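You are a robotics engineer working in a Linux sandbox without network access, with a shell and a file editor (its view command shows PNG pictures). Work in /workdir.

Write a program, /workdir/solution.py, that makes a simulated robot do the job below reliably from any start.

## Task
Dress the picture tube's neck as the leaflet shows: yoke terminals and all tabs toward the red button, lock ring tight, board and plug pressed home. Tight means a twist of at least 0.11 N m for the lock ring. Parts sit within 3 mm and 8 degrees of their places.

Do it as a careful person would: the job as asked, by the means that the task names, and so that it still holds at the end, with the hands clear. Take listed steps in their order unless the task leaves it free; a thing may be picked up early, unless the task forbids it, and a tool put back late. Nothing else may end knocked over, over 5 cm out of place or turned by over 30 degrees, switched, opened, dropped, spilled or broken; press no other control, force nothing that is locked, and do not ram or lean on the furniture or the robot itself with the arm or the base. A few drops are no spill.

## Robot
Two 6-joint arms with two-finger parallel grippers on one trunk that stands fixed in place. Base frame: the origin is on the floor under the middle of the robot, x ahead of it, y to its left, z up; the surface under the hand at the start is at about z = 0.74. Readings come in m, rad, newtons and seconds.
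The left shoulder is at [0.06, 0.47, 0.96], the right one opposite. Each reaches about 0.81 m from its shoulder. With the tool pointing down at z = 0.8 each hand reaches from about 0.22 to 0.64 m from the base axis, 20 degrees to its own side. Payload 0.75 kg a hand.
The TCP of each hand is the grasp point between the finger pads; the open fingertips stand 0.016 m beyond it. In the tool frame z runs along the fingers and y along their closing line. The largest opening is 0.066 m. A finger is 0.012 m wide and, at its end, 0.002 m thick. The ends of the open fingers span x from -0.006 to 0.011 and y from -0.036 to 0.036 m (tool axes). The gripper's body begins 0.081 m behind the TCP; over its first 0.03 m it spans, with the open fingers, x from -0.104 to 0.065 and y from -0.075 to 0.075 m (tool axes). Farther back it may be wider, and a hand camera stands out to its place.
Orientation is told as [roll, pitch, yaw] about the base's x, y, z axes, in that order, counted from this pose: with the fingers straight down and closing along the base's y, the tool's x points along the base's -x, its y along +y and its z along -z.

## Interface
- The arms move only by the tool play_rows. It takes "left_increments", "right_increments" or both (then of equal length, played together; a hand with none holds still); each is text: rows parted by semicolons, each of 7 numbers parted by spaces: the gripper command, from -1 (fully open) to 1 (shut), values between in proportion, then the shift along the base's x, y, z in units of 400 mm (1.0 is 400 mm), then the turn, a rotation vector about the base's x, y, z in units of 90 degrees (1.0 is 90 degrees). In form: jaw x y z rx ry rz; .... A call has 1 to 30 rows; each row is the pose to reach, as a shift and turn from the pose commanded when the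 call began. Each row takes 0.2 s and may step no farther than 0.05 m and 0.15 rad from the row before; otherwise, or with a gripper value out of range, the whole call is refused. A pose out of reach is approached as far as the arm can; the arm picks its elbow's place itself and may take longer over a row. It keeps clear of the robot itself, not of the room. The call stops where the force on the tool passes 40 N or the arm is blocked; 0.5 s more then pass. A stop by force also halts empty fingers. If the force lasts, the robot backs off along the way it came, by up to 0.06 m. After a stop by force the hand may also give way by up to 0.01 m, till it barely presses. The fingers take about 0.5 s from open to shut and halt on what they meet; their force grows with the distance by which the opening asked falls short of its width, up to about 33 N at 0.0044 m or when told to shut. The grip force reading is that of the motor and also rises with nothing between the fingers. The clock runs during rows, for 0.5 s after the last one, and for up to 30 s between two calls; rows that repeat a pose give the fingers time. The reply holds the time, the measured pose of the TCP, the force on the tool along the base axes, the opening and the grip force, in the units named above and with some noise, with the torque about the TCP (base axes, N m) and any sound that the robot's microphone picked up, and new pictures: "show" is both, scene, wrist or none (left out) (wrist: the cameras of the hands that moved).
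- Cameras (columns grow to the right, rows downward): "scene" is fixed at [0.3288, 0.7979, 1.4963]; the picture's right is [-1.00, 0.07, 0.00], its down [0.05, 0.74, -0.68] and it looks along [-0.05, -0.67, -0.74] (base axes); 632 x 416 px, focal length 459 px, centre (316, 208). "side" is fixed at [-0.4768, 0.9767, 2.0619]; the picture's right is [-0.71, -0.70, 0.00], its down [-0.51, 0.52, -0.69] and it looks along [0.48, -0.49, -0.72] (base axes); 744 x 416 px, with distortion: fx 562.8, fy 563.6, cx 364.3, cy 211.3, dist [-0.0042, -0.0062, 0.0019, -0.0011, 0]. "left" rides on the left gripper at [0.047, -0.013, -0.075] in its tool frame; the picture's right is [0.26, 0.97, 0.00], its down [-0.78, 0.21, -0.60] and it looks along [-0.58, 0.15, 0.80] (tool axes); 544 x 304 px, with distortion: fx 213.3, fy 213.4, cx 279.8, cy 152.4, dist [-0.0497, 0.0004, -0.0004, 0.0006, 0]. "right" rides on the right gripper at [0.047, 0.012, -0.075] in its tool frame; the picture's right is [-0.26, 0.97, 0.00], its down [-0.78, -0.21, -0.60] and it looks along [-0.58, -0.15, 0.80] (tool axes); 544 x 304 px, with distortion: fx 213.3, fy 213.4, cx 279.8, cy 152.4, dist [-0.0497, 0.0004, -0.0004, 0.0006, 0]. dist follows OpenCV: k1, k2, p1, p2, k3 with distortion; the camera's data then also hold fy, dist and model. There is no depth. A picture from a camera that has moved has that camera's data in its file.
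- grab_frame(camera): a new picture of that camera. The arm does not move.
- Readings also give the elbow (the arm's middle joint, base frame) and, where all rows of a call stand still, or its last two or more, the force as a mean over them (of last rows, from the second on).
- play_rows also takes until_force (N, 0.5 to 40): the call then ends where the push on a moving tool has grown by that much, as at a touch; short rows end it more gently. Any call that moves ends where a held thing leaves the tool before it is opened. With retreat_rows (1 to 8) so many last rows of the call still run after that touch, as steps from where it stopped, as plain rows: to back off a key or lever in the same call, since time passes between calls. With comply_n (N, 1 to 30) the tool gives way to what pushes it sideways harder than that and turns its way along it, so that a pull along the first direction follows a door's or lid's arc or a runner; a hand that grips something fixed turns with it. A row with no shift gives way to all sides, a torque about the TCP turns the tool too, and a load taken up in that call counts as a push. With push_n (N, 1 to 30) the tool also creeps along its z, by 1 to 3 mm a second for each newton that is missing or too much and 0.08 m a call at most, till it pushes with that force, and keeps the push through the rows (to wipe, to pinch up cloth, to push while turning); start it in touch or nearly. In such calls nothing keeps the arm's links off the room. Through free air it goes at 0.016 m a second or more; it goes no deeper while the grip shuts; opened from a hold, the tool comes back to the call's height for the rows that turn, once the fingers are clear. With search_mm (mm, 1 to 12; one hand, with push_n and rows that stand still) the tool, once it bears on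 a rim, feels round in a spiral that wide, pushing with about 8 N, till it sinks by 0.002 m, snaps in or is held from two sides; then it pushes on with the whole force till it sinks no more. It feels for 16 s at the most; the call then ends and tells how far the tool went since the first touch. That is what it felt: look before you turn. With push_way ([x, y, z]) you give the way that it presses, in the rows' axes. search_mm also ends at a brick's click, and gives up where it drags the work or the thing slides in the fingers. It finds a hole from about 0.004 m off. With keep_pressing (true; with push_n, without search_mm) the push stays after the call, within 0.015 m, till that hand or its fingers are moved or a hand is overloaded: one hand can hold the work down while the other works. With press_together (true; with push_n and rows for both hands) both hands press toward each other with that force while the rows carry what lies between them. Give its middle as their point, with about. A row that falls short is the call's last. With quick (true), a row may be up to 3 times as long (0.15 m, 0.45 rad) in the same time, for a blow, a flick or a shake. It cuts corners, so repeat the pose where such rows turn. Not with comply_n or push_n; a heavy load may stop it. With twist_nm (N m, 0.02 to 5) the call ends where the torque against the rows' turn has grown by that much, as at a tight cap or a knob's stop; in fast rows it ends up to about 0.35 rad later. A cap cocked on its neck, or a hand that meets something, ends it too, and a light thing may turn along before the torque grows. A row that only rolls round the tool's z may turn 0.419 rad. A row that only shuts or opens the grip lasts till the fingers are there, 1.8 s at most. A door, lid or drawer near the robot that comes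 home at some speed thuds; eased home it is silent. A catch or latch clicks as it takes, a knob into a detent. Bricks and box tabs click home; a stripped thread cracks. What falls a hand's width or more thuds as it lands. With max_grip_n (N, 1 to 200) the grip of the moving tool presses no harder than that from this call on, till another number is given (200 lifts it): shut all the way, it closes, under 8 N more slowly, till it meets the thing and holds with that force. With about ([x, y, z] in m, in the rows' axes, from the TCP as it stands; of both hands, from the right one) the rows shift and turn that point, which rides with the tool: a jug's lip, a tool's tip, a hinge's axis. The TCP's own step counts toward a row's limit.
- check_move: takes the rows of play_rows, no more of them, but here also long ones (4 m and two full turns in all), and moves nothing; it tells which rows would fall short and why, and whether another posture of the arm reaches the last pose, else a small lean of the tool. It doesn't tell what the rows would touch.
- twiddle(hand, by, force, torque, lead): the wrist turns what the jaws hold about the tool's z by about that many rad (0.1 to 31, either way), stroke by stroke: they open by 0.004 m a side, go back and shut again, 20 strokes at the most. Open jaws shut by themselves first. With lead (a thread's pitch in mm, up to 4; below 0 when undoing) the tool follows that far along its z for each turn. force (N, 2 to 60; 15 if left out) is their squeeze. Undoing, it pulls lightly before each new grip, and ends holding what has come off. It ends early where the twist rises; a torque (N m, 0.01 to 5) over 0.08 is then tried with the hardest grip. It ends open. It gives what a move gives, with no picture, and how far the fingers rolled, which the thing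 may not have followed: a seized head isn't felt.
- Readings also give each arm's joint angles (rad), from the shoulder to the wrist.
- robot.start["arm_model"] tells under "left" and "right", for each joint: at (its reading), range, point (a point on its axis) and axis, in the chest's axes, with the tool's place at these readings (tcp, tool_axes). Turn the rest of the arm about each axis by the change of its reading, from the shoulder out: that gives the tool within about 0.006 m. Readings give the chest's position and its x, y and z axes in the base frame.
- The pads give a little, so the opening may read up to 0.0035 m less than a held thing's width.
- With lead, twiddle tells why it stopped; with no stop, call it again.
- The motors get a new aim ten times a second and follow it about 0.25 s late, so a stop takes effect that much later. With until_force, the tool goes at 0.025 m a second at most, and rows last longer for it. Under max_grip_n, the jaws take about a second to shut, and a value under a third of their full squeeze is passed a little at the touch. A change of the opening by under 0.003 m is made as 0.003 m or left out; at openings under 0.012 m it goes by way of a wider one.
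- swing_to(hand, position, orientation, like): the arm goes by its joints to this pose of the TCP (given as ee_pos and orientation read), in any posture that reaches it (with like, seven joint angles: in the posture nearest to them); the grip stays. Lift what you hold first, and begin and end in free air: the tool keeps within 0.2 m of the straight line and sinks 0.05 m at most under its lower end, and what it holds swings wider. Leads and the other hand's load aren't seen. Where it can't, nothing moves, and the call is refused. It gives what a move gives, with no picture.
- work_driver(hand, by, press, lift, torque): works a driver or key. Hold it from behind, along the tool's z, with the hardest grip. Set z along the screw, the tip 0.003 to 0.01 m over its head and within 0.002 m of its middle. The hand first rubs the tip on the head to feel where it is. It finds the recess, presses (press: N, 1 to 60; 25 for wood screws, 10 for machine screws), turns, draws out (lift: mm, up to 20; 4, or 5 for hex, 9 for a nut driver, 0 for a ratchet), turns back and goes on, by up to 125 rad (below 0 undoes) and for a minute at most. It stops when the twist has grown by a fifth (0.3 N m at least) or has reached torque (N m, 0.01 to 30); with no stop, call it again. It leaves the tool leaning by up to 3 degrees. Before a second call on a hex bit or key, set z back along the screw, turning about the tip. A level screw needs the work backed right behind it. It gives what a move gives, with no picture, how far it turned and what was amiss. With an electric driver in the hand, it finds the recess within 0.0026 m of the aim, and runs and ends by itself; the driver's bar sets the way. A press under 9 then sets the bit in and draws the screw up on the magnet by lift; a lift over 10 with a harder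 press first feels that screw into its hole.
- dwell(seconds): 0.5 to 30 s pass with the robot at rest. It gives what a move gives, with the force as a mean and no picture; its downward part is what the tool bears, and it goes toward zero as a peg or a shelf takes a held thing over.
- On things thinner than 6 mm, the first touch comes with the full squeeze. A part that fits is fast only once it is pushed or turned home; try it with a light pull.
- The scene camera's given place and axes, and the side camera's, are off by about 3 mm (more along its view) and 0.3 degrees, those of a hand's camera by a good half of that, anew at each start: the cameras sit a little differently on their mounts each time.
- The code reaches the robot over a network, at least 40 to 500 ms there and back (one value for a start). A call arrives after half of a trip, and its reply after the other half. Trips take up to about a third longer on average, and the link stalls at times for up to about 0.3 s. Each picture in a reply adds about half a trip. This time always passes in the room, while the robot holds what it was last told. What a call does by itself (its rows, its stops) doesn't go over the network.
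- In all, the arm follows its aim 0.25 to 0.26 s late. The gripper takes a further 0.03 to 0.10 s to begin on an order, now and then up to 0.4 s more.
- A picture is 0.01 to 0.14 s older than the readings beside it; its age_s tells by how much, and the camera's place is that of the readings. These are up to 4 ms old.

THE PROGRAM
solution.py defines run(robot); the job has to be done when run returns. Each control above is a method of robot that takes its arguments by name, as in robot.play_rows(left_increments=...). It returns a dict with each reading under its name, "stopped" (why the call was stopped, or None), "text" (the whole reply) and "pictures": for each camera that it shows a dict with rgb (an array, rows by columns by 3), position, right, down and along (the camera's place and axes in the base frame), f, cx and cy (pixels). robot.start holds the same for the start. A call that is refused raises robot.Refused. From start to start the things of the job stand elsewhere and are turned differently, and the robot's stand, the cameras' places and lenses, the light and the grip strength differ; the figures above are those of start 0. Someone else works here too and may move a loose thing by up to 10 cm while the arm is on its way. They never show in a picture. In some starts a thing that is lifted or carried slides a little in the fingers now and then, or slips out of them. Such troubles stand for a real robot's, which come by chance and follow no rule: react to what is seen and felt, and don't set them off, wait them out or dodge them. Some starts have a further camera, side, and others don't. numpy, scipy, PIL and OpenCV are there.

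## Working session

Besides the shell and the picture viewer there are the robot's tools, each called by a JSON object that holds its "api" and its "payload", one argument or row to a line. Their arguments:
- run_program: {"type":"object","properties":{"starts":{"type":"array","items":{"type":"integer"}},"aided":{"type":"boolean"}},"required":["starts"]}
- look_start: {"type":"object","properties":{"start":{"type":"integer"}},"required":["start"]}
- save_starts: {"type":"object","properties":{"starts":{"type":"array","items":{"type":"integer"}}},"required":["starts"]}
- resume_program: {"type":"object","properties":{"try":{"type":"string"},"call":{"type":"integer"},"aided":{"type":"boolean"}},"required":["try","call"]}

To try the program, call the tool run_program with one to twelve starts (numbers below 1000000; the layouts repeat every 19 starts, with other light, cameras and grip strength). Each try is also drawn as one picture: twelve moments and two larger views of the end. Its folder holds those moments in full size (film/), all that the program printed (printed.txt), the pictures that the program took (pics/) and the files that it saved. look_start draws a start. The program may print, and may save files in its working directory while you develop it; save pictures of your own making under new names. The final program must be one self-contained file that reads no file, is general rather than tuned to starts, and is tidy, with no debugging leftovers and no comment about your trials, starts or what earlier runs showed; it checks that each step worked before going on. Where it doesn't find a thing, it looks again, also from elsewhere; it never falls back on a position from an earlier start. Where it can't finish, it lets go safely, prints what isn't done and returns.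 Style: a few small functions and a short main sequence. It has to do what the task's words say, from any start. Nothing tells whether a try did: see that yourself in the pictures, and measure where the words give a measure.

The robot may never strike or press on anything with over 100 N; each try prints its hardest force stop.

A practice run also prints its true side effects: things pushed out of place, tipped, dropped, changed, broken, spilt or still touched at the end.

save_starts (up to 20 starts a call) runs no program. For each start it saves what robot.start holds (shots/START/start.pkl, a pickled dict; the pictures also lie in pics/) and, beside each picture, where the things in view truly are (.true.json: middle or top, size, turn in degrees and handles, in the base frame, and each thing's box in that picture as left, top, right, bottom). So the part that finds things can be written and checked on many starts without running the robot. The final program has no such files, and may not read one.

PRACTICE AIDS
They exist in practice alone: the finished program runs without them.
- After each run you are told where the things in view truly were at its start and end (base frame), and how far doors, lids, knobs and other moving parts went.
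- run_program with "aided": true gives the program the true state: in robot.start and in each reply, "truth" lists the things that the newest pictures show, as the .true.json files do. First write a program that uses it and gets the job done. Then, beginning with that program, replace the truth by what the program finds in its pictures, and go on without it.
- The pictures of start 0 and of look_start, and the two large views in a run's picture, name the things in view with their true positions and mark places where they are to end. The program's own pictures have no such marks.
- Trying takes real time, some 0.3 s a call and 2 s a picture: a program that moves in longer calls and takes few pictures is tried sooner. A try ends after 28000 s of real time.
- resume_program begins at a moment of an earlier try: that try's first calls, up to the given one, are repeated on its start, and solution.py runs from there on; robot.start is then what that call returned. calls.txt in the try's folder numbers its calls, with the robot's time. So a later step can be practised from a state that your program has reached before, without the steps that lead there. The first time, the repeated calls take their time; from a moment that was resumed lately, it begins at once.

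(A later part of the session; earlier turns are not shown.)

```bash
cd /workdir; wc -l src/*; cat src/20_arm.py
```

```text
   124 src/10_geom.py
   188 src/15_shapes.py
   251 src/20_arm.py
   241 src/30_vision.py
   107 src/40_map.py
   240 src/50_bench.py
   238 src/55_ways.py
   412 src/60_hold.py
   211 src/65_seat.py
   221 src/70_finish.py
  2233 total

# ---------------------------------------------------------------- the arms

JOINTS = [0, 1, 3, 4, 5, 6]
OPEN = 0.066
FINGERTIP = np.array([3, 0, 16]) * MM
# Spread of the reading errors: joint zeros, sag of three joints, base shift, camera mount.
ERROR_SPREAD = np.array([12, 15, 15, 40, 50, 40, 8, 6, 3, 12, 12, 12, 1.5, 1.5, 1.5, 3, 3, 3]) * MM
# Torque (N m) on each joint from the upper arm, the forearm and the hand when they stick out level.
GRAVITY = np.array([[0, 6.9, 0, 0, 0, 0], [0, 4.1, 4.1, 0, 0, 0], [0, 0.8, 0.8, 0, 0.8, 0]])
COMPLIANCE = 0.0027  # rad for each N m
FRICTION = np.array([4, 2, 2, 2.3, 2.5, 6.5]) * MM
NEGLIGIBLE = np.array([0.8, 0.8, 1, 1.5, 1.5, 4]) * MM


def camera_pose(picture):
    axes = np.column_stack([picture["right"], picture["down"], picture["along"]])
    return frame(picture["position"], Rotation.from_matrix(axes).as_matrix())


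class Kinematics:
    """Where one arm is at given joint readings, allowing for the errors of those readings."""

    def __init__(self, start, name):
        model = start["arm_model"][name]
        points = np.array(model["point"])[JOINTS]
        upper = points[2] - points[1]
        self.name, self.side = name, np.sign(model["axis"][0][2])
        self.shoulder = points[1] + start["chest position"]
        self.upper, self.fore, self.hand = length(np.array([upper, points[4] - points[2], model["tcp"] - points[4]]))
        self.crank = np.arctan2(upper @ turn(Z, self.side * model["at"][0])[:, 0], upper[2]) - model["at"][1]
        self.limits = np.array(model["range"])[JOINTS].T
        self.errors = np.zeros(len(ERROR_SPREAD))
        tool = self.forward(np.array(start[name + "_joint angles"])[JOINTS])
        self.mount = inverse(tool) @ camera_pose(start["pictures"][name])

    def links(self, q):
        """Elbow, wrist and tool axes at joint angles q."""
        q = np.moveaxis(q, -1, 0)
        swivel = turn(Z, self.side * q[0])
        elbow = self.shoulder + self.upper * (swivel @ turn(Y, q[1] + self.crank))[..., 2]
        forearm = swivel @ turn(Y, q[1] + q[2])
        axes = forearm @ turn(Z, self.side * q[3]) @ turn(Y, q[4]) @ turn(Z, self.side * q[5])
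        return elbow, elbow + self.fore * forearm[..., 2], axes

    def forward(self, q):
        _, wrist, axes = self.links(q)
        return frame(wrist + self.hand * axes[..., 2], axes)

    def backward(self, pose, roll):
        """Joint angles for a tool pose, with the elbow up and the forearm's roll nearest to the given one."""
        w = np.moveaxis(spot(pose) - self.hand * pose[..., :3, 2] - self.shoulder, -1, 0)
        cosine = (np.square(w).sum(0) - self.upper ** 2 - self.fore ** 2) / (2 * self.upper * self.fore)
        bend, bearing = np.arccos(np.clip(cosine, -1, 1)), np.arctan2(w[1], w[0])
        rise = np.arctan2(np.hypot(w[0], w[1]), w[2]) - np.arctan2(self.fore * np.sin(bend), self.upper + self.fore * cosine)
        m = turn(Y, -rise - bend) @ turn(Z, -bearing) @ pose[..., :3, :3]
        flip = np.where(np.cos(self.side * np.arctan2(m[..., 1, 2], m[..., 0, 2]) - roll) < 0, -1, 1)
        return np.stack([self.side * bearing, rise - self.crank, bend + self.crank,
                         self.side * np.arctan2(flip * m[..., 1, 2], flip * m[..., 0, 2]),
                         flip * np.arccos(np.clip(m[..., 2, 2], -1, 1)),
                         self.side * np.arctan2(flip * m[..., 2, 1], -flip * m[..., 2, 0])], -1)

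    def levers(self, q):
        """How far the upper arm, the forearm and the hand stick out, as shares of their lengths."""
        return np.sin(q @ np.array([[0, 0, 0], [1, 1, 1], [0, 1, 1], [0, 0, 0], [0, 0, 1], [0, 0, 0]]) + self.crank * X)

    def offsets(self, q, errors):
        return errors[..., :6] + (errors[..., 6:9] * self.levers(q)) @ np.eye(6)[[1, 2, 4]]

    def tool_at(self, q, errors=None):
        """Where the tool truly is when the joints read q."""
        errors = self.errors if errors is None else errors
        return shifted(self.forward(q + self.offsets(q, errors)), errors[..., 9:12])

    def camera_at(self, q, errors=None):
        errors = self.errors if errors is None else errors
        return self.tool_at(q, errors) @ self.mount @ nudge(errors[..., 12:])

    def joints_for(self, pose, roll=0.0):
        """The readings at which the tool is truly at the pose."""
        q = self.backward(shifted(pose, -self.errors[9:12]), roll)
        return q - self.offsets(q - self.errors[:6], self.errors)

    def room(self, q):
        """How far (rad) joint angles are from their limits and from a stretched or folded elbow."""
        limits = np.minimum(q - self.limits[0], self.limits[1] - q).min(-1)
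        return np.minimum(limits, np.minimum((q[..., 2] - self.crank - 0.16) / 2, 2.85 - q[..., 2]))


class Arm(Kinematics):
    """One arm in motion. It aims past its goal by the sag and the friction of its joints, and learns both."""

    def __init__(self, robot, name):
        super().__init__(robot.start, name)
        self.robot, self.jaw, self.snapped = robot, -1.0, False
        self.read(robot.start)
        self.aim, self.looks, self.tints = self.q, [], []
        self.lag, self.friction = np.zeros(6), FRICTION.copy()
        self.held, self.grip = None, frame()

    @property
    def pose(self):
        return self.tool_at(self.q)

    @property
    def eye(self):
        """The camera's pose in the tool frame."""
        return self.mount @ nudge(self.errors[12:])

    def read(self, reply):
        self.reply = reply
        self.q = np.array(reply[self.name + "_joint angles"])[JOINTS]
        self.width = reply[self.name + "_gripper_width"]
        self.snapped |= any(word in (reply.get("heard") or "") for word in ("snap", "click"))
        return not reply["stopped"]

    def aims(self, q, way):
        """What to command so that joints which move this way (1, -1, or 0 at rest) come to q."""
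        load = self.levers(q) @ GRAVITY
        return q + self.lag - COMPLIANCE * load + way * (self.friction + COMPLIANCE / 2 * abs(load))

    def pressing(self, q, newtons):
        """What to command so that the fingertips at q press straight down on what is under them."""
        levers = -linearise(lambda step: spot(self.forward(q + step) @ frame(FINGERTIP * Z))[:, 2], 6)[1]
        return self.aims(q, np.clip(levers / 0.05, -1, 1)) + COMPLIANCE * newtons * levers

    def play(self, aims, **options):
        distance, angle = gap(*self.forward(np.array([self.aim, aims[0]])))
        lead_in = np.linspace(self.aim, aims[0], 2 + int(max(distance / 0.045, angle / 0.145)))
        start, poses = self.forward(self.aim), self.forward(np.array([*lead_in[1:-1], *aims]))
        turns = Rotation.from_matrix(poses[:, :3, :3] @ start[:3, :3].T).as_rotvec()
        rows = np.column_stack([np.full(len(poses), self.jaw), (spot(poses) - spot(start)) / 0.4, turns / (np.pi / 2)])
        text = ";".join(" ".join(f"{value:.6f}" for value in row) for row in rows)
        try:
            done = self.read(self.robot.play_rows(**{self.name + "_increments": text}, **options))
        except self.robot.Refused as refusal:
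            raise Trouble(f"a move of the {self.name} arm was refused: {refusal}") from None
        self.aim = aims[-1] if done else self.aims(self.q, 0)
        return done

    def swing(self, q):
        """Go by the joints, through free air. Where that is refused, as with a load and much roll, go row by row."""
        aim = self.aims(q, np.sign(q - self.q) * (abs(q - self.q) > 0.02))
        pose = self.forward(aim)
        angles = Rotation.from_matrix(pose[:3, :3] @ hand_axes(0).T).as_euler("xyz")
        try:
            reply = self.robot.swing_to(hand=self.name, position=spot(pose).tolist(), orientation=angles.tolist(),
                                        like=np.insert(aim, 2, 0).tolist())
        except self.robot.Refused:
            path = np.linspace(self.q, q, 3 + int(abs(q - self.q).sum() / 0.07))[1:]
            return all(self.follow(part) for part in np.array_split(path, 1 + len(path) // 26))
        self.aim = aim
        return self.read(reply)

    def near(self, goal):
        """The joint readings for a pose close by."""
        return self.q + wrap(self.joints_for(goal, self.q[3]) - self.q)

    def line(self, goal, step):
        """Joint readings along the straight way to a pose."""
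        change = offset(self.pose, goal)
        count = min(int(max(length(change[:3]) / step, length(change[3:]) / 0.05)) + 1, 26)
        path = self.joints_for(self.pose @ nudge(np.linspace(change / count, change, count)), self.q[3])
        path += np.round((self.q - path[0]) / (2 * np.pi)) * 2 * np.pi
        if self.room(path).min() < -0.04 or abs(np.diff(path, axis=0, prepend=[self.q])).max() > 0.5:
            raise Trouble(f"the {self.name} arm cannot go straight on from here")
        return path

    def go(self, goal, step=10 * MM, **options):
        """Go straight to a pose."""
        return self.follow(self.line(goal, step), **options)

    def follow(self, path, free=True, **options):
        """Go by way of these joint readings. In free air the joints are then eased, so that they do not creep on."""
        last, way, aims = self.q, np.zeros(6), []
        for q in path:
            moved = abs(q - last) > NEGLIGIBLE
            way, last = np.where(moved, np.sign(q - last), way), np.where(moved, q, last)
            aims.append(self.aims(last, way))
        if not self.play(aims + aims[-1:] * 2 + [self.aims(last, 0)] * free, **options):
            return False
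        if free:
            short = np.clip(last - self.q, -12 * MM, 12 * MM) * abs(way)
            self.lag += 0.5 * short
            self.friction = np.clip(self.friction + 0.15 * short * way, FRICTION - 2 * MM, FRICTION + 5 * MM)
        return True

    def settle(self, goal, within=0.7 * MM):
        """Go to a pose and correct till the readings agree with it, but do not push against what is in the way."""
        learnt, strain = (self.lag.copy(), self.friction), 0
        for attempt in range(12):
            before, (distance, angle) = self.pose, gap(self.pose, goal)
            if max(distance, angle * 0.06) < within * (1 + attempt / 8):
                return
            done = self.go(goal)
            strain += distance * (gap(before, self.pose)[0] < 0.25 * distance)
            if not done or strain > 10 * MM:
                self.lag, self.friction = learnt
                self.ease()
                break
        if gap(self.pose, goal)[0] > within + 3.5 * MM:
            raise Trouble(f"the {self.name} arm does not get to its place")

    def ease(self):
        """Stop pushing on whatever the hand touches."""
        self.play([self.aims(self.q, 0)] * 2)

    def circling(self, count, radius):
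        """Changes of the wrist joints that take the fingers round in small circles, row by row."""
        rows, changes = np.arange(count), np.zeros((count, 6))
        size = radius / self.hand * np.minimum(np.minimum(rows + 1, count - 1 - rows) / 2, 1)
        changes[:, 3] = size * np.sin(rows * np.pi / 3) / np.sin(self.q[4])
        changes[:, 4] = size * np.cos(rows * np.pi / 3)
        return changes

    def wiggle(self, goal, radius):
        """Creep straight to a pose while the wrist goes round in small circles, so that a tight fit finds its way in."""
        for path in np.split(np.linspace(self.q, self.near(goal), 48), 2):
            self.follow(path + self.circling(len(path), radius))

    def roll(self, angle):
        """Turn the last joint to this angle."""
        path = np.linspace(self.q, np.append(self.q[:5], angle), 2 + int(abs(angle - self.q[5]) / 0.13))[1:]
        for part in np.array_split(path, 1 + len(path) // 23):
            self.follow(part)

    def open_to(self, opening, newtons=200):
        self.jaw = float(np.clip(1 - 2 * opening / OPEN, -1, 1))
        self.play([self.aim] * 3, max_grip_n=newtons)

    def refine(self, given):
        """Sharpen the joint readings with a camera pose, which is free of their steps but has a bias of its own."""
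        def tools(bias):
            true = frame(spot(cameras) + bias[:, None, :3], rot(bias[:, None, 3:6]) @ cameras[:, :3, :3])
            return true @ inverse(self.mount @ nudge(bias[:, None, 6:]))

        self.looks.append((self.forward(self.q), given))
        read, cameras = np.array(self.looks).swapaxes(0, 1)
        errors, slopes = linearise(lambda bias: offset(read, tools(bias)) * [5, 5, 5, 1, 1, 1], 12)
        bias = -np.linalg.lstsq(np.vstack([slopes.reshape(-1, 12), 0.7 * np.eye(6, 12)]),
                                np.append(errors, np.zeros(6)), rcond=None)[0]
        self.q = self.q + wrap(self.backward(tools(bias[None])[0, -1], self.q[3]) - self.q)
        self.mount = self.mount @ nudge(bias[6:])

    def look(self):
        """A new picture from the hand's camera, with the fingers marked as hiding what is behind them."""
        picture = self.robot.grab_frame(camera=self.name)["pictures"][self.name]
        self.refine(camera_pose(picture))
        view = View(picture, self)
        view.hide([(shape, inverse(self.eye)) for shape in (fingers(self.width, 2), knuckles(self.width))])
        return view
```

```bash
cd /workdir; cat src/60_hold.py
```

```text
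# ---------------------------------------------------------------- choosing how to hold things

@dataclass
class Grasp:
    """A tool pose in a part's frame, the part's width between the fingers, and how much it is disliked.
    The fingers may come in with a skew, and turn the part into line as they shut."""
    tool: np.ndarray
    width: float
    cost: float
    spare: float = 14 * MM
    skew: np.ndarray = field(default_factory=frame)

    @property
    def reach(self):
        return self.tool @ self.skew

    @property
    def opening(self):
        return min(self.width + self.spare, OPEN)


@dataclass
class Plan:
    """How to take a part: q holds the joint readings on the way in."""
    cost: float
    mark: Mark = None
    arm: Arm = None
    grasp: Grasp = None
    q: np.ndarray = None


LEANS = np.arange(-48, 49, 8) * DEG
YAWS = np.arange(0, 360, 15) * DEG
ALL_ROUND = np.arange(-180, 180, 7.5) * DEG
FINGER_ENDS = FINGERTIP + np.array([[-5, 0, 0], [5, 0, 0]]) * MM
PADS = frame(FINGERTIP - 4 * MM * Z)
SKEWS = [PADS @ frame(0 * Z, turn(turn(Y, way) @ X, 20 * DEG)) @ inverse(PADS) for way in np.arange(8) * np.pi / 4]


def pinch(yaw, lean, lowest):
    """The tool pose that pinches round a part's axis, with the lowest corner of the fingertips at a height."""
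    axes = hand_axes(yaw, lean)
    corner = FINGERTIP + 5 * MM * X * np.sign(lean)
    contact = FINGERTIP + 5 * MM * X * np.clip(lean / (40 * DEG), -1, 1)
    origin = -axes @ contact
    origin[2] = lowest - (axes @ corner)[2]
    return frame(origin, axes)


def reaching(level, yaw, lean, depth):
    """The tool pose whose fingertips reach so many millimetres past a level on a part's axis."""
    return frame(level * MM * Z, hand_axes(yaw, lean)) @ frame(depth * MM * Z - FINGERTIP)


@functools.cache
def grasps(name, lowest):
    """All the ways to hold a part; on a ring, the fingertips come down to lowest. Thin rings hold best on a flat."""
    def cost(lean):
        return min((lean / (45 * DEG) - 0.2) ** 2, 2)

    sides = ((0, 20 * MM), (np.pi / 2, 12 * MM), (np.pi, 20 * MM), (-np.pi / 2, 12 * MM))
    if name == "plug":  # with the camera low, the socket would be out of sight
        return [Grasp(reaching(level, yaw, lean, depth), width, (4.5 - depth) ** 2 / 30 + (spare < 14) / 2 + (level > 8) / 2
                      + ramp(abs(lean), 50 * DEG, 120 * DEG) + 2 * ramp(lean, 60 * DEG, 83 * DEG), spare * MM)
                for yaw, width in sides for lean in ALL_ROUND for depth in (-2, 2, 4.5)
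                for level, spare in ((8, 14), (8, 7), (12, 6))]
    if name == "board":
        by_edges = [Grasp(reaching(14, yaw, lean, depth), 46 * MM, cost(lean) + (10 - depth) / 8)
                    for yaw, _ in sides for lean in ALL_ROUND for depth in (10, 5)]
        return by_edges + [Grasp(pinch(yaw, lean, 17 * MM), width, cost(lean) + 1.5) for yaw, width in sides for lean in LEANS]
    if name == "yoke":
        return [Grasp(reaching(74, yaw, lean, 8), 30 * MM, cost(lean)) for yaw in YAWS for lean in ALL_ROUND[abs(ALL_ROUND) < 2]]
    shape, ring = SHAPES[name], SHAPES[name].solids[0]
    corner, tips_only = 0.8 * (shape.height < 5 * MM), name == "cushion" and lowest > -2 * MM
    across = [Grasp(pinch(yaw, lean, lowest), 2 * ring.radius - MM, cost(lean) + corner * (i % 2) + tips_only * (3 + 5 * lean ** 2))
              for i, yaw in enumerate(YAWS) for lean in LEANS if shape.period == ROUND or abs(np.sin(yaw)) < 0.88]
    by_wall = [Grasp(pinch(yaw, lean, lowest) @ frame(side * (ring.radius + ring.bore) / 2 * Y), ring.radius - ring.bore, cost(lean))
               for yaw in YAWS for lean in LEANS for side in (-1, 1) if name == "cushion"]
    return across + by_wall


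def grasps_at(bench, name, pose, askew):
    """The same for a part at a pose: the fingers may reach past a ring on a rest, but not one on the neck."""
    if name == "lock ring":
        lowest = 3 * MM
    elif name not in ON_RESTS:
        lowest = 0
    elif bench.on_neck(pose):
        lowest = 0.8 * MM
    else:
        on_rest = pose[2, 3] > MAT + 5 * MM and slant(pose) < (6 if name == "cushion" else 25) * DEG
        lowest = -5 * MM if on_rest else -0.5 * MM
    options = grasps(name, lowest)
    if askew:
        options = options + [replace(grasp, cost=grasp.cost + 1, skew=skew)
                             for grasp in options if grasp.spare > 10 * MM for skew in SKEWS]
    tools = pose @ np.array([grasp.reach for grasp in options])
    apart = np.multiply.outer([grasp.opening / 2 for grasp in options], [Y, Y, -Y, -Y])
    ends = apply(tools, np.tile(FINGER_ENDS, (2, 1)) + apart)
    room = headroom(bench, ends.reshape(-1, 3)).reshape(-1, 4).min(1)
    if name == "plug":
        room = np.minimum(room, ends[..., 2].mean(1) - bottom(SHAPES[name], pose)) - 4.2 * MM
    return list(itertools.compress(options, (room > -3 * MM) & (bottom(HAND, tools) > LEVELS.min())))


def firm(name, tool):
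    """Whether a part held like this can be fitted. A finger in the cushion's bore is in the neck's way,
    and the plug pivots unless the fingers reach past its axis."""
    if name == "cushion":
        return abs(inverse(tool)[1, 3]) < 10 * MM
    across = np.cross(tool[:3, 1], Z)
    return name != "plug" or (apply(tool, FINGER_ENDS) @ across * np.copysign(1, tool[:3, 2] @ across)).max() > 0.8 * MM


def through(arm, *stops):
    """Costs and joint readings for going by way of these tool poses."""
    last = arm.joints_for(stops[-1])
    q = np.stack([arm.joints_for(stop, last[..., 3]) for stop in stops[:-1]] + [last], -2)
    steady = abs(np.diff(q, axis=-2)).max((-1, -2)) < 0.6
    return np.where(steady, awkwardness(arm, q).max(-1), np.inf), q


def ways(arm, tools, rise=None):
    """The same for coming to tool poses: straight down from rise above, or else along the fingers."""
    back = -45 * MM * tools[..., :3, 2] if rise is None else np.multiply.outer(rise, Z)
    return through(arm, shifted(tools, back), shifted(tools, back / 2), tools)


def raised(arm, tools, rise):
    """Tool poses with the fingertips raised. They lean back as well, so that the wrist gets no farther from the shoulder."""
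    tips = spot(tools @ frame(FINGERTIP))
    return frame(tips + rise * Z, rot(2 * rise * unit(np.cross(Z, arm.shoulder - tips)))) @ frame(-tips) @ tools


def twins(name):
    """The turns about its own axis after which a part is as it was. The board's ends differ."""
    period = 2 * np.pi if name == "board" else SHAPES[name].period or 15 * DEG
    return upright(0 * Z, np.arange(0, 2 * np.pi - 1e-6, period))


@dataclass
class Berths:
    """Poses where a part may be set down from rise above: a row of twins for each place, and a cost for the row."""
    name: str
    poses: np.ndarray
    costs: np.ndarray
    rise: np.ndarray = 40 * MM
    tries: int = 12
    final: bool = False  # whether these are the part's seat

    def choose(self, bench, arm, grasp, without, known=None):
        """Cost, pose and joint readings of the best berth for a part held in a certain way."""
        def surcharge(index):
            key = (q[index][-1] / 0.01).round().tobytes()
            if key not in known:
                known[key] = tightness(bench, arm, q[index], grasp.width + 8 * MM, without, -1.5 * MM, 14 * MM)
            return known[key]

        if self.final and not firm(self.name, grasp.tool):
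            return np.inf, None, None
        tries, known = (5 * self.tries, {}) if known is None else (self.tries, known)
        tools = self.poses @ grasp.tool
        lift = np.maximum(bottom(SHAPES[self.name], self.poses[:, :1]) - bottom(fingers(grasp.width), tools[:, :1]), 0) + 1.5 * MM
        costs, q = ways(arm, shifted(tools, np.multiply.outer(lift, Z)), np.maximum(self.rise - lift, 5 * MM))
        best, cost = cheapest(costs + self.costs[:, None], surcharge, tries)
        return (cost, None, None) if best is None else (cost, self.poses[best], q[best])


class Tippings:
    """Places where a part that cannot be laid down rightly is let go just over the job board, as nearly right as can be."""
    final = False

    def __init__(self, bench, name, mark=None):
        self.name, self.places = name, free_spots(bench, name, mark, 10, 2 * MM)

    def choose(self, bench, arm, grasp, without, known=None):
        tools = frame(0 * Z, hand_axes(YAWS[::2], ALL_ROUND[abs(ALL_ROUND) < 1.6, None]))
        poses = tools @ inverse(grasp.tool)
        part = bottom(SHAPES[self.name], poses[:, 0])
        fall = np.maximum(part - np.minimum(bottom(HAND, tools[:, 0]) - 8 * MM, bottom(fingers(grasp.width), tools[:, 0])), 0)
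        askew = slant(poses[:, 0] @ inverse(lying(self.name)))
        if self.name not in ("board", "yoke"):
            askew = abs(wrap(askew, np.pi))
        costs = (askew / (45 * DEG)) ** 2 + 4 * ramp(askew, 65 * DEG, 90 * DEG) + (fall / (20 * MM)) ** 2
        poses = shifted(poses, self.places[:, None, None] + np.multiply.outer(fall - part, Z)[:, None])
        berths = Berths(self.name, np.concatenate(poses), np.tile(costs, len(self.places)), tries=30)
        return berths.choose(bench, arm, grasp, without, known)


def best_grasp(bench, mark, pose, berths, onward, tries=600, askew=False):
    """The cheapest plan to take a part lying at a pose and bring it to a berth. onward remembers the second half."""
    def surcharge(index):
        arm, grasp = bench.arms[index[0]], options[index[1]]
        slack = clearance(bench, arm, q[index][-1], grasp.width, mark) - least
        if slack < 0:
            return np.inf
        if (key := (arm.name, id(grasp.tool))) not in onward:
            onward[key] = berths.choose(bench, arm, grasp, mark, onward.setdefault(arm.name, {}))[0]
        if onward[key] == np.inf:
            return np.inf
        return onward[key] + ramp(slack, 2 * MM, 0) + tightness(bench, arm, q[index], grasp.opening, mark, least - MM / 2, 25 * MM)

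    least = -0.15 * MM * bench.setbacks
    options = [grasp for grasp in grasps_at(bench, mark.name, pose, askew) if not berths.final or firm(mark.name, grasp.tool)]
    if not options:
        return Plan(np.inf)
    tools = pose @ np.array([grasp.reach for grasp in options])
    costs, q = map(np.array, zip(*(ways(arm, tools) for arm in bench.arms)))
    whim = np.random.default_rng(bench.setbacks).random(costs.shape) * min(0.3 * bench.setbacks, 1)
    best, cost = cheapest(costs + whim + [grasp.cost for grasp in options], surcharge, tries)
    return Plan(cost, mark, bench.arms[best[0]], options[best[1]], q[best]) if best else Plan(cost)


def free_spots(bench, name, mark, count=4, margin=14 * MM):
    """Some places on the job board with room for a part, near the middle of both arms' reach."""
    grid = [spot(bench.tube.pose) + (x, y, 0) for x in np.arange(-0.16, 0.1, 0.02) for y in np.arange(-0.32, 0.33, 0.02)]
    places = []
    for place in sorted(grid, key=lambda place: length(place[:2] - (0.36, 0))):
        if len(places) < count and all(length(place - other) > 55 * MM for other in places):
            places += [place] * int(bench.room_at(place, mark) > SHAPES[name].radius + margin)
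    return np.reshape(places, (-1, 3))


def free_places(bench, name, mark=None):
    """Berths where a part could lie out of the way: on an empty rest, or else on the job board."""
    parts = [other.middle for other in bench.loose if other is not mark]
    rests = [spot(pose) for shape, pose in bench.fixtures
             if shape is REST and name in ON_RESTS and all(length(spot(pose) - part) > 60 * MM for part in parts)]
    places = [*sorted(rests, key=lambda place: abs(place[1]))[:4], *free_spots(bench, name, mark)]
    yaws = heading(bench.tube.pose) + np.arange(0, 2 * np.pi - 1e-6 if SHAPES[name].period else 1e-6, 30 * DEG)
    poses = np.array([upright(place, yaw) @ lying(name) for place in places for yaw in yaws]).reshape(-1, 1, 4, 4)
    return Berths(name, poses @ twins(name), 1.0 * (name in ON_RESTS) * (poses[:, 0, 2, 3] < MAT + 5 * MM))


def way_stations(bench, mark, seats):
    """The free places, each with the cost of taking the part up from there again and going on to its seat."""
    berths, onward = free_places(bench, mark.name, mark), {}
    tries = 100 if mark.shape.period else 600
    berths.costs += [best_grasp(bench, mark, pose, seats, onward, tries).cost for pose in berths.poses[:, 0]]
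    return berths


# ---------------------------------------------------------------- taking hold of things

CUSHION_GRIP = 47 * MM  # squeezed further, it would no longer go over the neck
PUSH_FITS = ("board", "plug")
SLIP = np.array([1.5 * MM, 0.5 * MM, 1.5 * MM, 1.2 * DEG, 6 * DEG, 3 * DEG])
FLAT_SIDED = np.array([1, 1, 1, 0.5, 0.12, 0.3])  # such a part may slide in the fingers, but it hardly pivots
SLIPS = [np.array([x * MM, 0, z * MM, 0, tip * DEG, 0])
         for tips in ((0, -14, 14), (-28, 28, -45, 45)) for x, z in ((0, 0), (5, 0), (-5, 0), (0, 5), (0, -5)) for tip in tips]


def grip_seen(bench, view, spread, widths, slip=np.zeros(6)):
    """How well the held part is seen near where it would be after a slip, and its pose in the tool frame."""
    arm = view.arm
    spread = spread * (FLAT_SIDED if arm.held in PUSH_FITS else 1)
    guess = inverse(arm.eye) @ PADS @ nudge(slip) @ inverse(PADS) @ arm.grip
    sighting = fit(view, HELD_SHAPES[arm.held], guess, spread, inverse(arm.grip) @ PADS, bench.scenery(view)[:-1], widths)
    return (sighting.share, arm.eye @ sighting.pose) if sighting else (0.0, arm.grip)


def find_grip(bench, view, fresh):
    """The same after any slip. Small slips are believed first, and a grip that was seen before stands if it can."""
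    def merit(found):
        slide, pivot = gap(PADS, found[1] @ inverse(view.arm.grip) @ PADS)
        return found[0] - min(0.015 * slide / MM + 0.01 * pivot / DEG, 0.2) + 0.1 * (pivot < 1e-6)

    fits = [grip_seen(bench, view, SLIP, (5, 3, 2, 2))]
    if not fresh and view.arm.held not in PUSH_FITS:
        fits.append((grip_seen(bench, view, SLIP / 30, (2,))[0], view.arm.grip))
    for slip in SLIPS[1:]:
        if max(share for share, _ in fits) < 0.7 and not (slip[4] and view.arm.held in PUSH_FITS):
            fits.append(grip_seen(bench, view, SLIP, (5, 3, 2, 2), slip))
    share, grip = max(fits, key=merit)
    print("   grip", np.array([f[0] for f in fits[:6]]), len(fits), round(share, 2), offset(PADS, grip @ inverse(view.arm.grip) @ PADS) * [1e3, 1e3, 1e3, 57, 57, 57], view.arm.width)  # dev
    return share, grip


def steadied(arm, grip):
    """A newly seen grip. The board and the plug show their distance so poorly that a change in it is not believed."""
    middle = frame(SHAPES[arm.held].level * Z)
    ray = unit((spot(arm.grip @ middle) - spot(arm.eye)) * [1, 0, 1])
    change = spot((grip - arm.grip) @ middle) @ ray
    return shifted(grip, -change * ray * (arm.held in PUSH_FITS))


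def squeezing(name, tool):
    """Whether this holds the cushion across its width, which is too light a grip to show in the opening."""
    return name == "cushion" and firm(name, tool)


def feel_for_cushion(arm, view):
    """Where the cushion is not plain to see in the fingers, shut them gently: with nothing between them they meet."""
    guess = inverse(arm.eye) @ arm.grip
    scores, _ = match(view, SHAPES["cushion"], guess[None], guess @ frame(6 * MM * Z), 10 * MM)
    print("   cushion", scores)  # dev
    if scores[0] < 0.42:
        arm.open_to(0, 5)
        if arm.width > 3 * MM:
            arm.open_to(CUSHION_GRIP)


def feel_grip(bench, arm, fresh=False):
    """Look how the part sits in the fingers, with nothing in front of it."""
    view = arm.look()
    if fresh and squeezing(arm.held, inverse(arm.grip)):
        feel_for_cushion(arm, view)
    if arm.width < 3 * MM:
        raise Trouble(f"the {arm.held} has slipped out of the fingers")
    if arm.held != "cushion":
        share, grip = find_grip(bench, view, fresh)
        if share < (0.27 if arm.held in PUSH_FITS else 0.45):
            raise BadGrip(f"the {arm.held} is not seen in the fingers")
        arm.grip = steadied(arm, grip)
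    return bench.observe(view)


def moved(a, b):
    distance, angle = gap(a, b)
    return distance > 8 * MM or angle > 15 * DEG


def withdraw(bench, arm):
    """Raise the hand into free air, and what it holds clear of the neck."""
    points = apply(arm.pose, fingers(arm.width).points)
    if arm.held:
        points = np.vstack([points, apply(arm.pose @ arm.grip, SHAPES[arm.held].points)])
    close = length((points - bench.tube.middle)[:, :2]) < 36 * MM
    if close.any():
        rise = max(bench.top - points[close, 2].min(), 0) + 10 * MM
        goals = [shifted(arm.pose, rise * Z), shifted(arm.pose, (rise - 7 * MM) * Z), raised(arm, arm.pose, rise)]
    else:
        goals = [shifted(arm.pose, (up * Z - back * arm.pose[:3, 2]) * MM) for back, up in ((30, 15), (0, 30), (30, 0), (8, 8))]
    for goal in goals:
        with contextlib.suppress(Trouble):
            return arm.go(goal, 6 * MM)


def take(bench, plan):
    """Pick a part up, after two close looks at it."""
    arm, mark, grasp, planned = plan.arm, plan.mark, plan.grasp, plan.mark.pose
    print(mark.name, arm.name, "cost %.2f lean %.0f" % (plan.cost, 180 - slant(grasp.tool) / DEG), grasp.tool[2, 0] < 0, plan.q[-1], "cpu %.0f" % time.process_time(), arm.reply["clock"])  # dev
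    arm.open_to(grasp.opening)
    travel(bench, arm, plan.q[0])
    mark.spread = LOOSE
    for back in (20 * MM, 0):
        view = glance(bench, arm)
        if mark not in bench.loose or not mark.seen_in(view) or moved(planned, mark.pose):
            raise Trouble(f"the {mark.name} is not where it was")
        if clearance(bench, arm, plan.q, grasp.opening, mark) < -4 * MM or "yoke" in bench.missing():
            raise Trouble(f"something may have come in the way of the {mark.name}")
        print("   mark", offset(planned, mark.pose) * [1e3, 1e3, 1e3, 57, 57, 57], mark.spread is FLAT, round(mark.sightings[-1].share, 2))  # dev
        arm.settle(mark.pose @ grasp.reach @ frame(-back * Z))
    arm.grip = grasp.skew @ inverse(arm.pose) @ mark.pose
    lightly = squeezing(mark.name, grasp.tool)
    arm.open_to(CUSHION_GRIP if lightly else 0)
    print("   width", arm.width, grasp.width, arm.reply[arm.name + "_gripper_force"], offset(mark.pose @ grasp.reach, arm.pose) * [1e3, 1e3, 1e3, 57, 57, 57])  # dev
    if not lightly and abs(arm.width - grasp.width) > 4 * MM:
        arm.open_to(grasp.opening)
        raise Trouble(f"the fingers did not close on the {mark.name}")
    bench.strike_off(mark)
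    aside = (inverse(grasp.tool) - arm.grip) @ frame(mark.shape.level * Z)
    arm.held, arm.grip = mark.name, shifted(arm.grip, aside[1, 3] * Y)
    withdraw(bench, arm)
    feel_grip(bench, arm, True)


def carry_to(bench, arm, berths):
    """Bring the held part over the berth that suits its grip best, and tell which that is."""
    _, pose, q = berths.choose(bench, arm, Grasp(inverse(arm.grip), arm.width, 0), arm.held)
    if pose is None:
        raise BadGrip(f"the {arm.held} cannot be set down as it is held")
    travel(bench, arm, q[0])
    return pose


def overhang(arm):
    """How far the fingertips stand out below the held part."""
    return -bottom(fingers(arm.width), inverse(arm.grip))


def let_go(arm):
    arm.open_to(min(arm.width + 10 * MM, OPEN))
    arm.held = None


def put_down(bench, arm, berths):
    """Lay the held part down on the job board or on a rest."""
    name, pose = arm.held, carry_to(bench, arm, berths)
    glance(bench, arm)
    goal = pose @ inverse(arm.grip)
    goal[2, 3] += max(0.7 * MM, MAT + MM - bottom(fingers(arm.width), goal))
    with contextlib.suppress(Trouble):  # a part that sits askew in the fingers touches down early
        arm.settle(shifted(goal, 5 * MM * Z), MM)
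        arm.go(goal, 2 * MM)
    let_go(arm)
    mark = bench.add(bench.loose, name, pose, LOOSE)
    withdraw(bench, arm)
    examine(bench, mark)


def lay_aside(bench, arm):
    """Lay the held part down where a hand has room, flat if that can be done."""
    mind_tall(bench)
    berths = free_places(bench, arm.held)
    berths.costs += [ramp(bench.room_at(place + 75 * MM * Z), 0.11, 0.04) for place in spot(berths.poses[:, 0])]
    try:
        put_down(bench, arm, berths)
    except BadGrip:
        put_down(bench, arm, Tippings(bench, arm.held))
```

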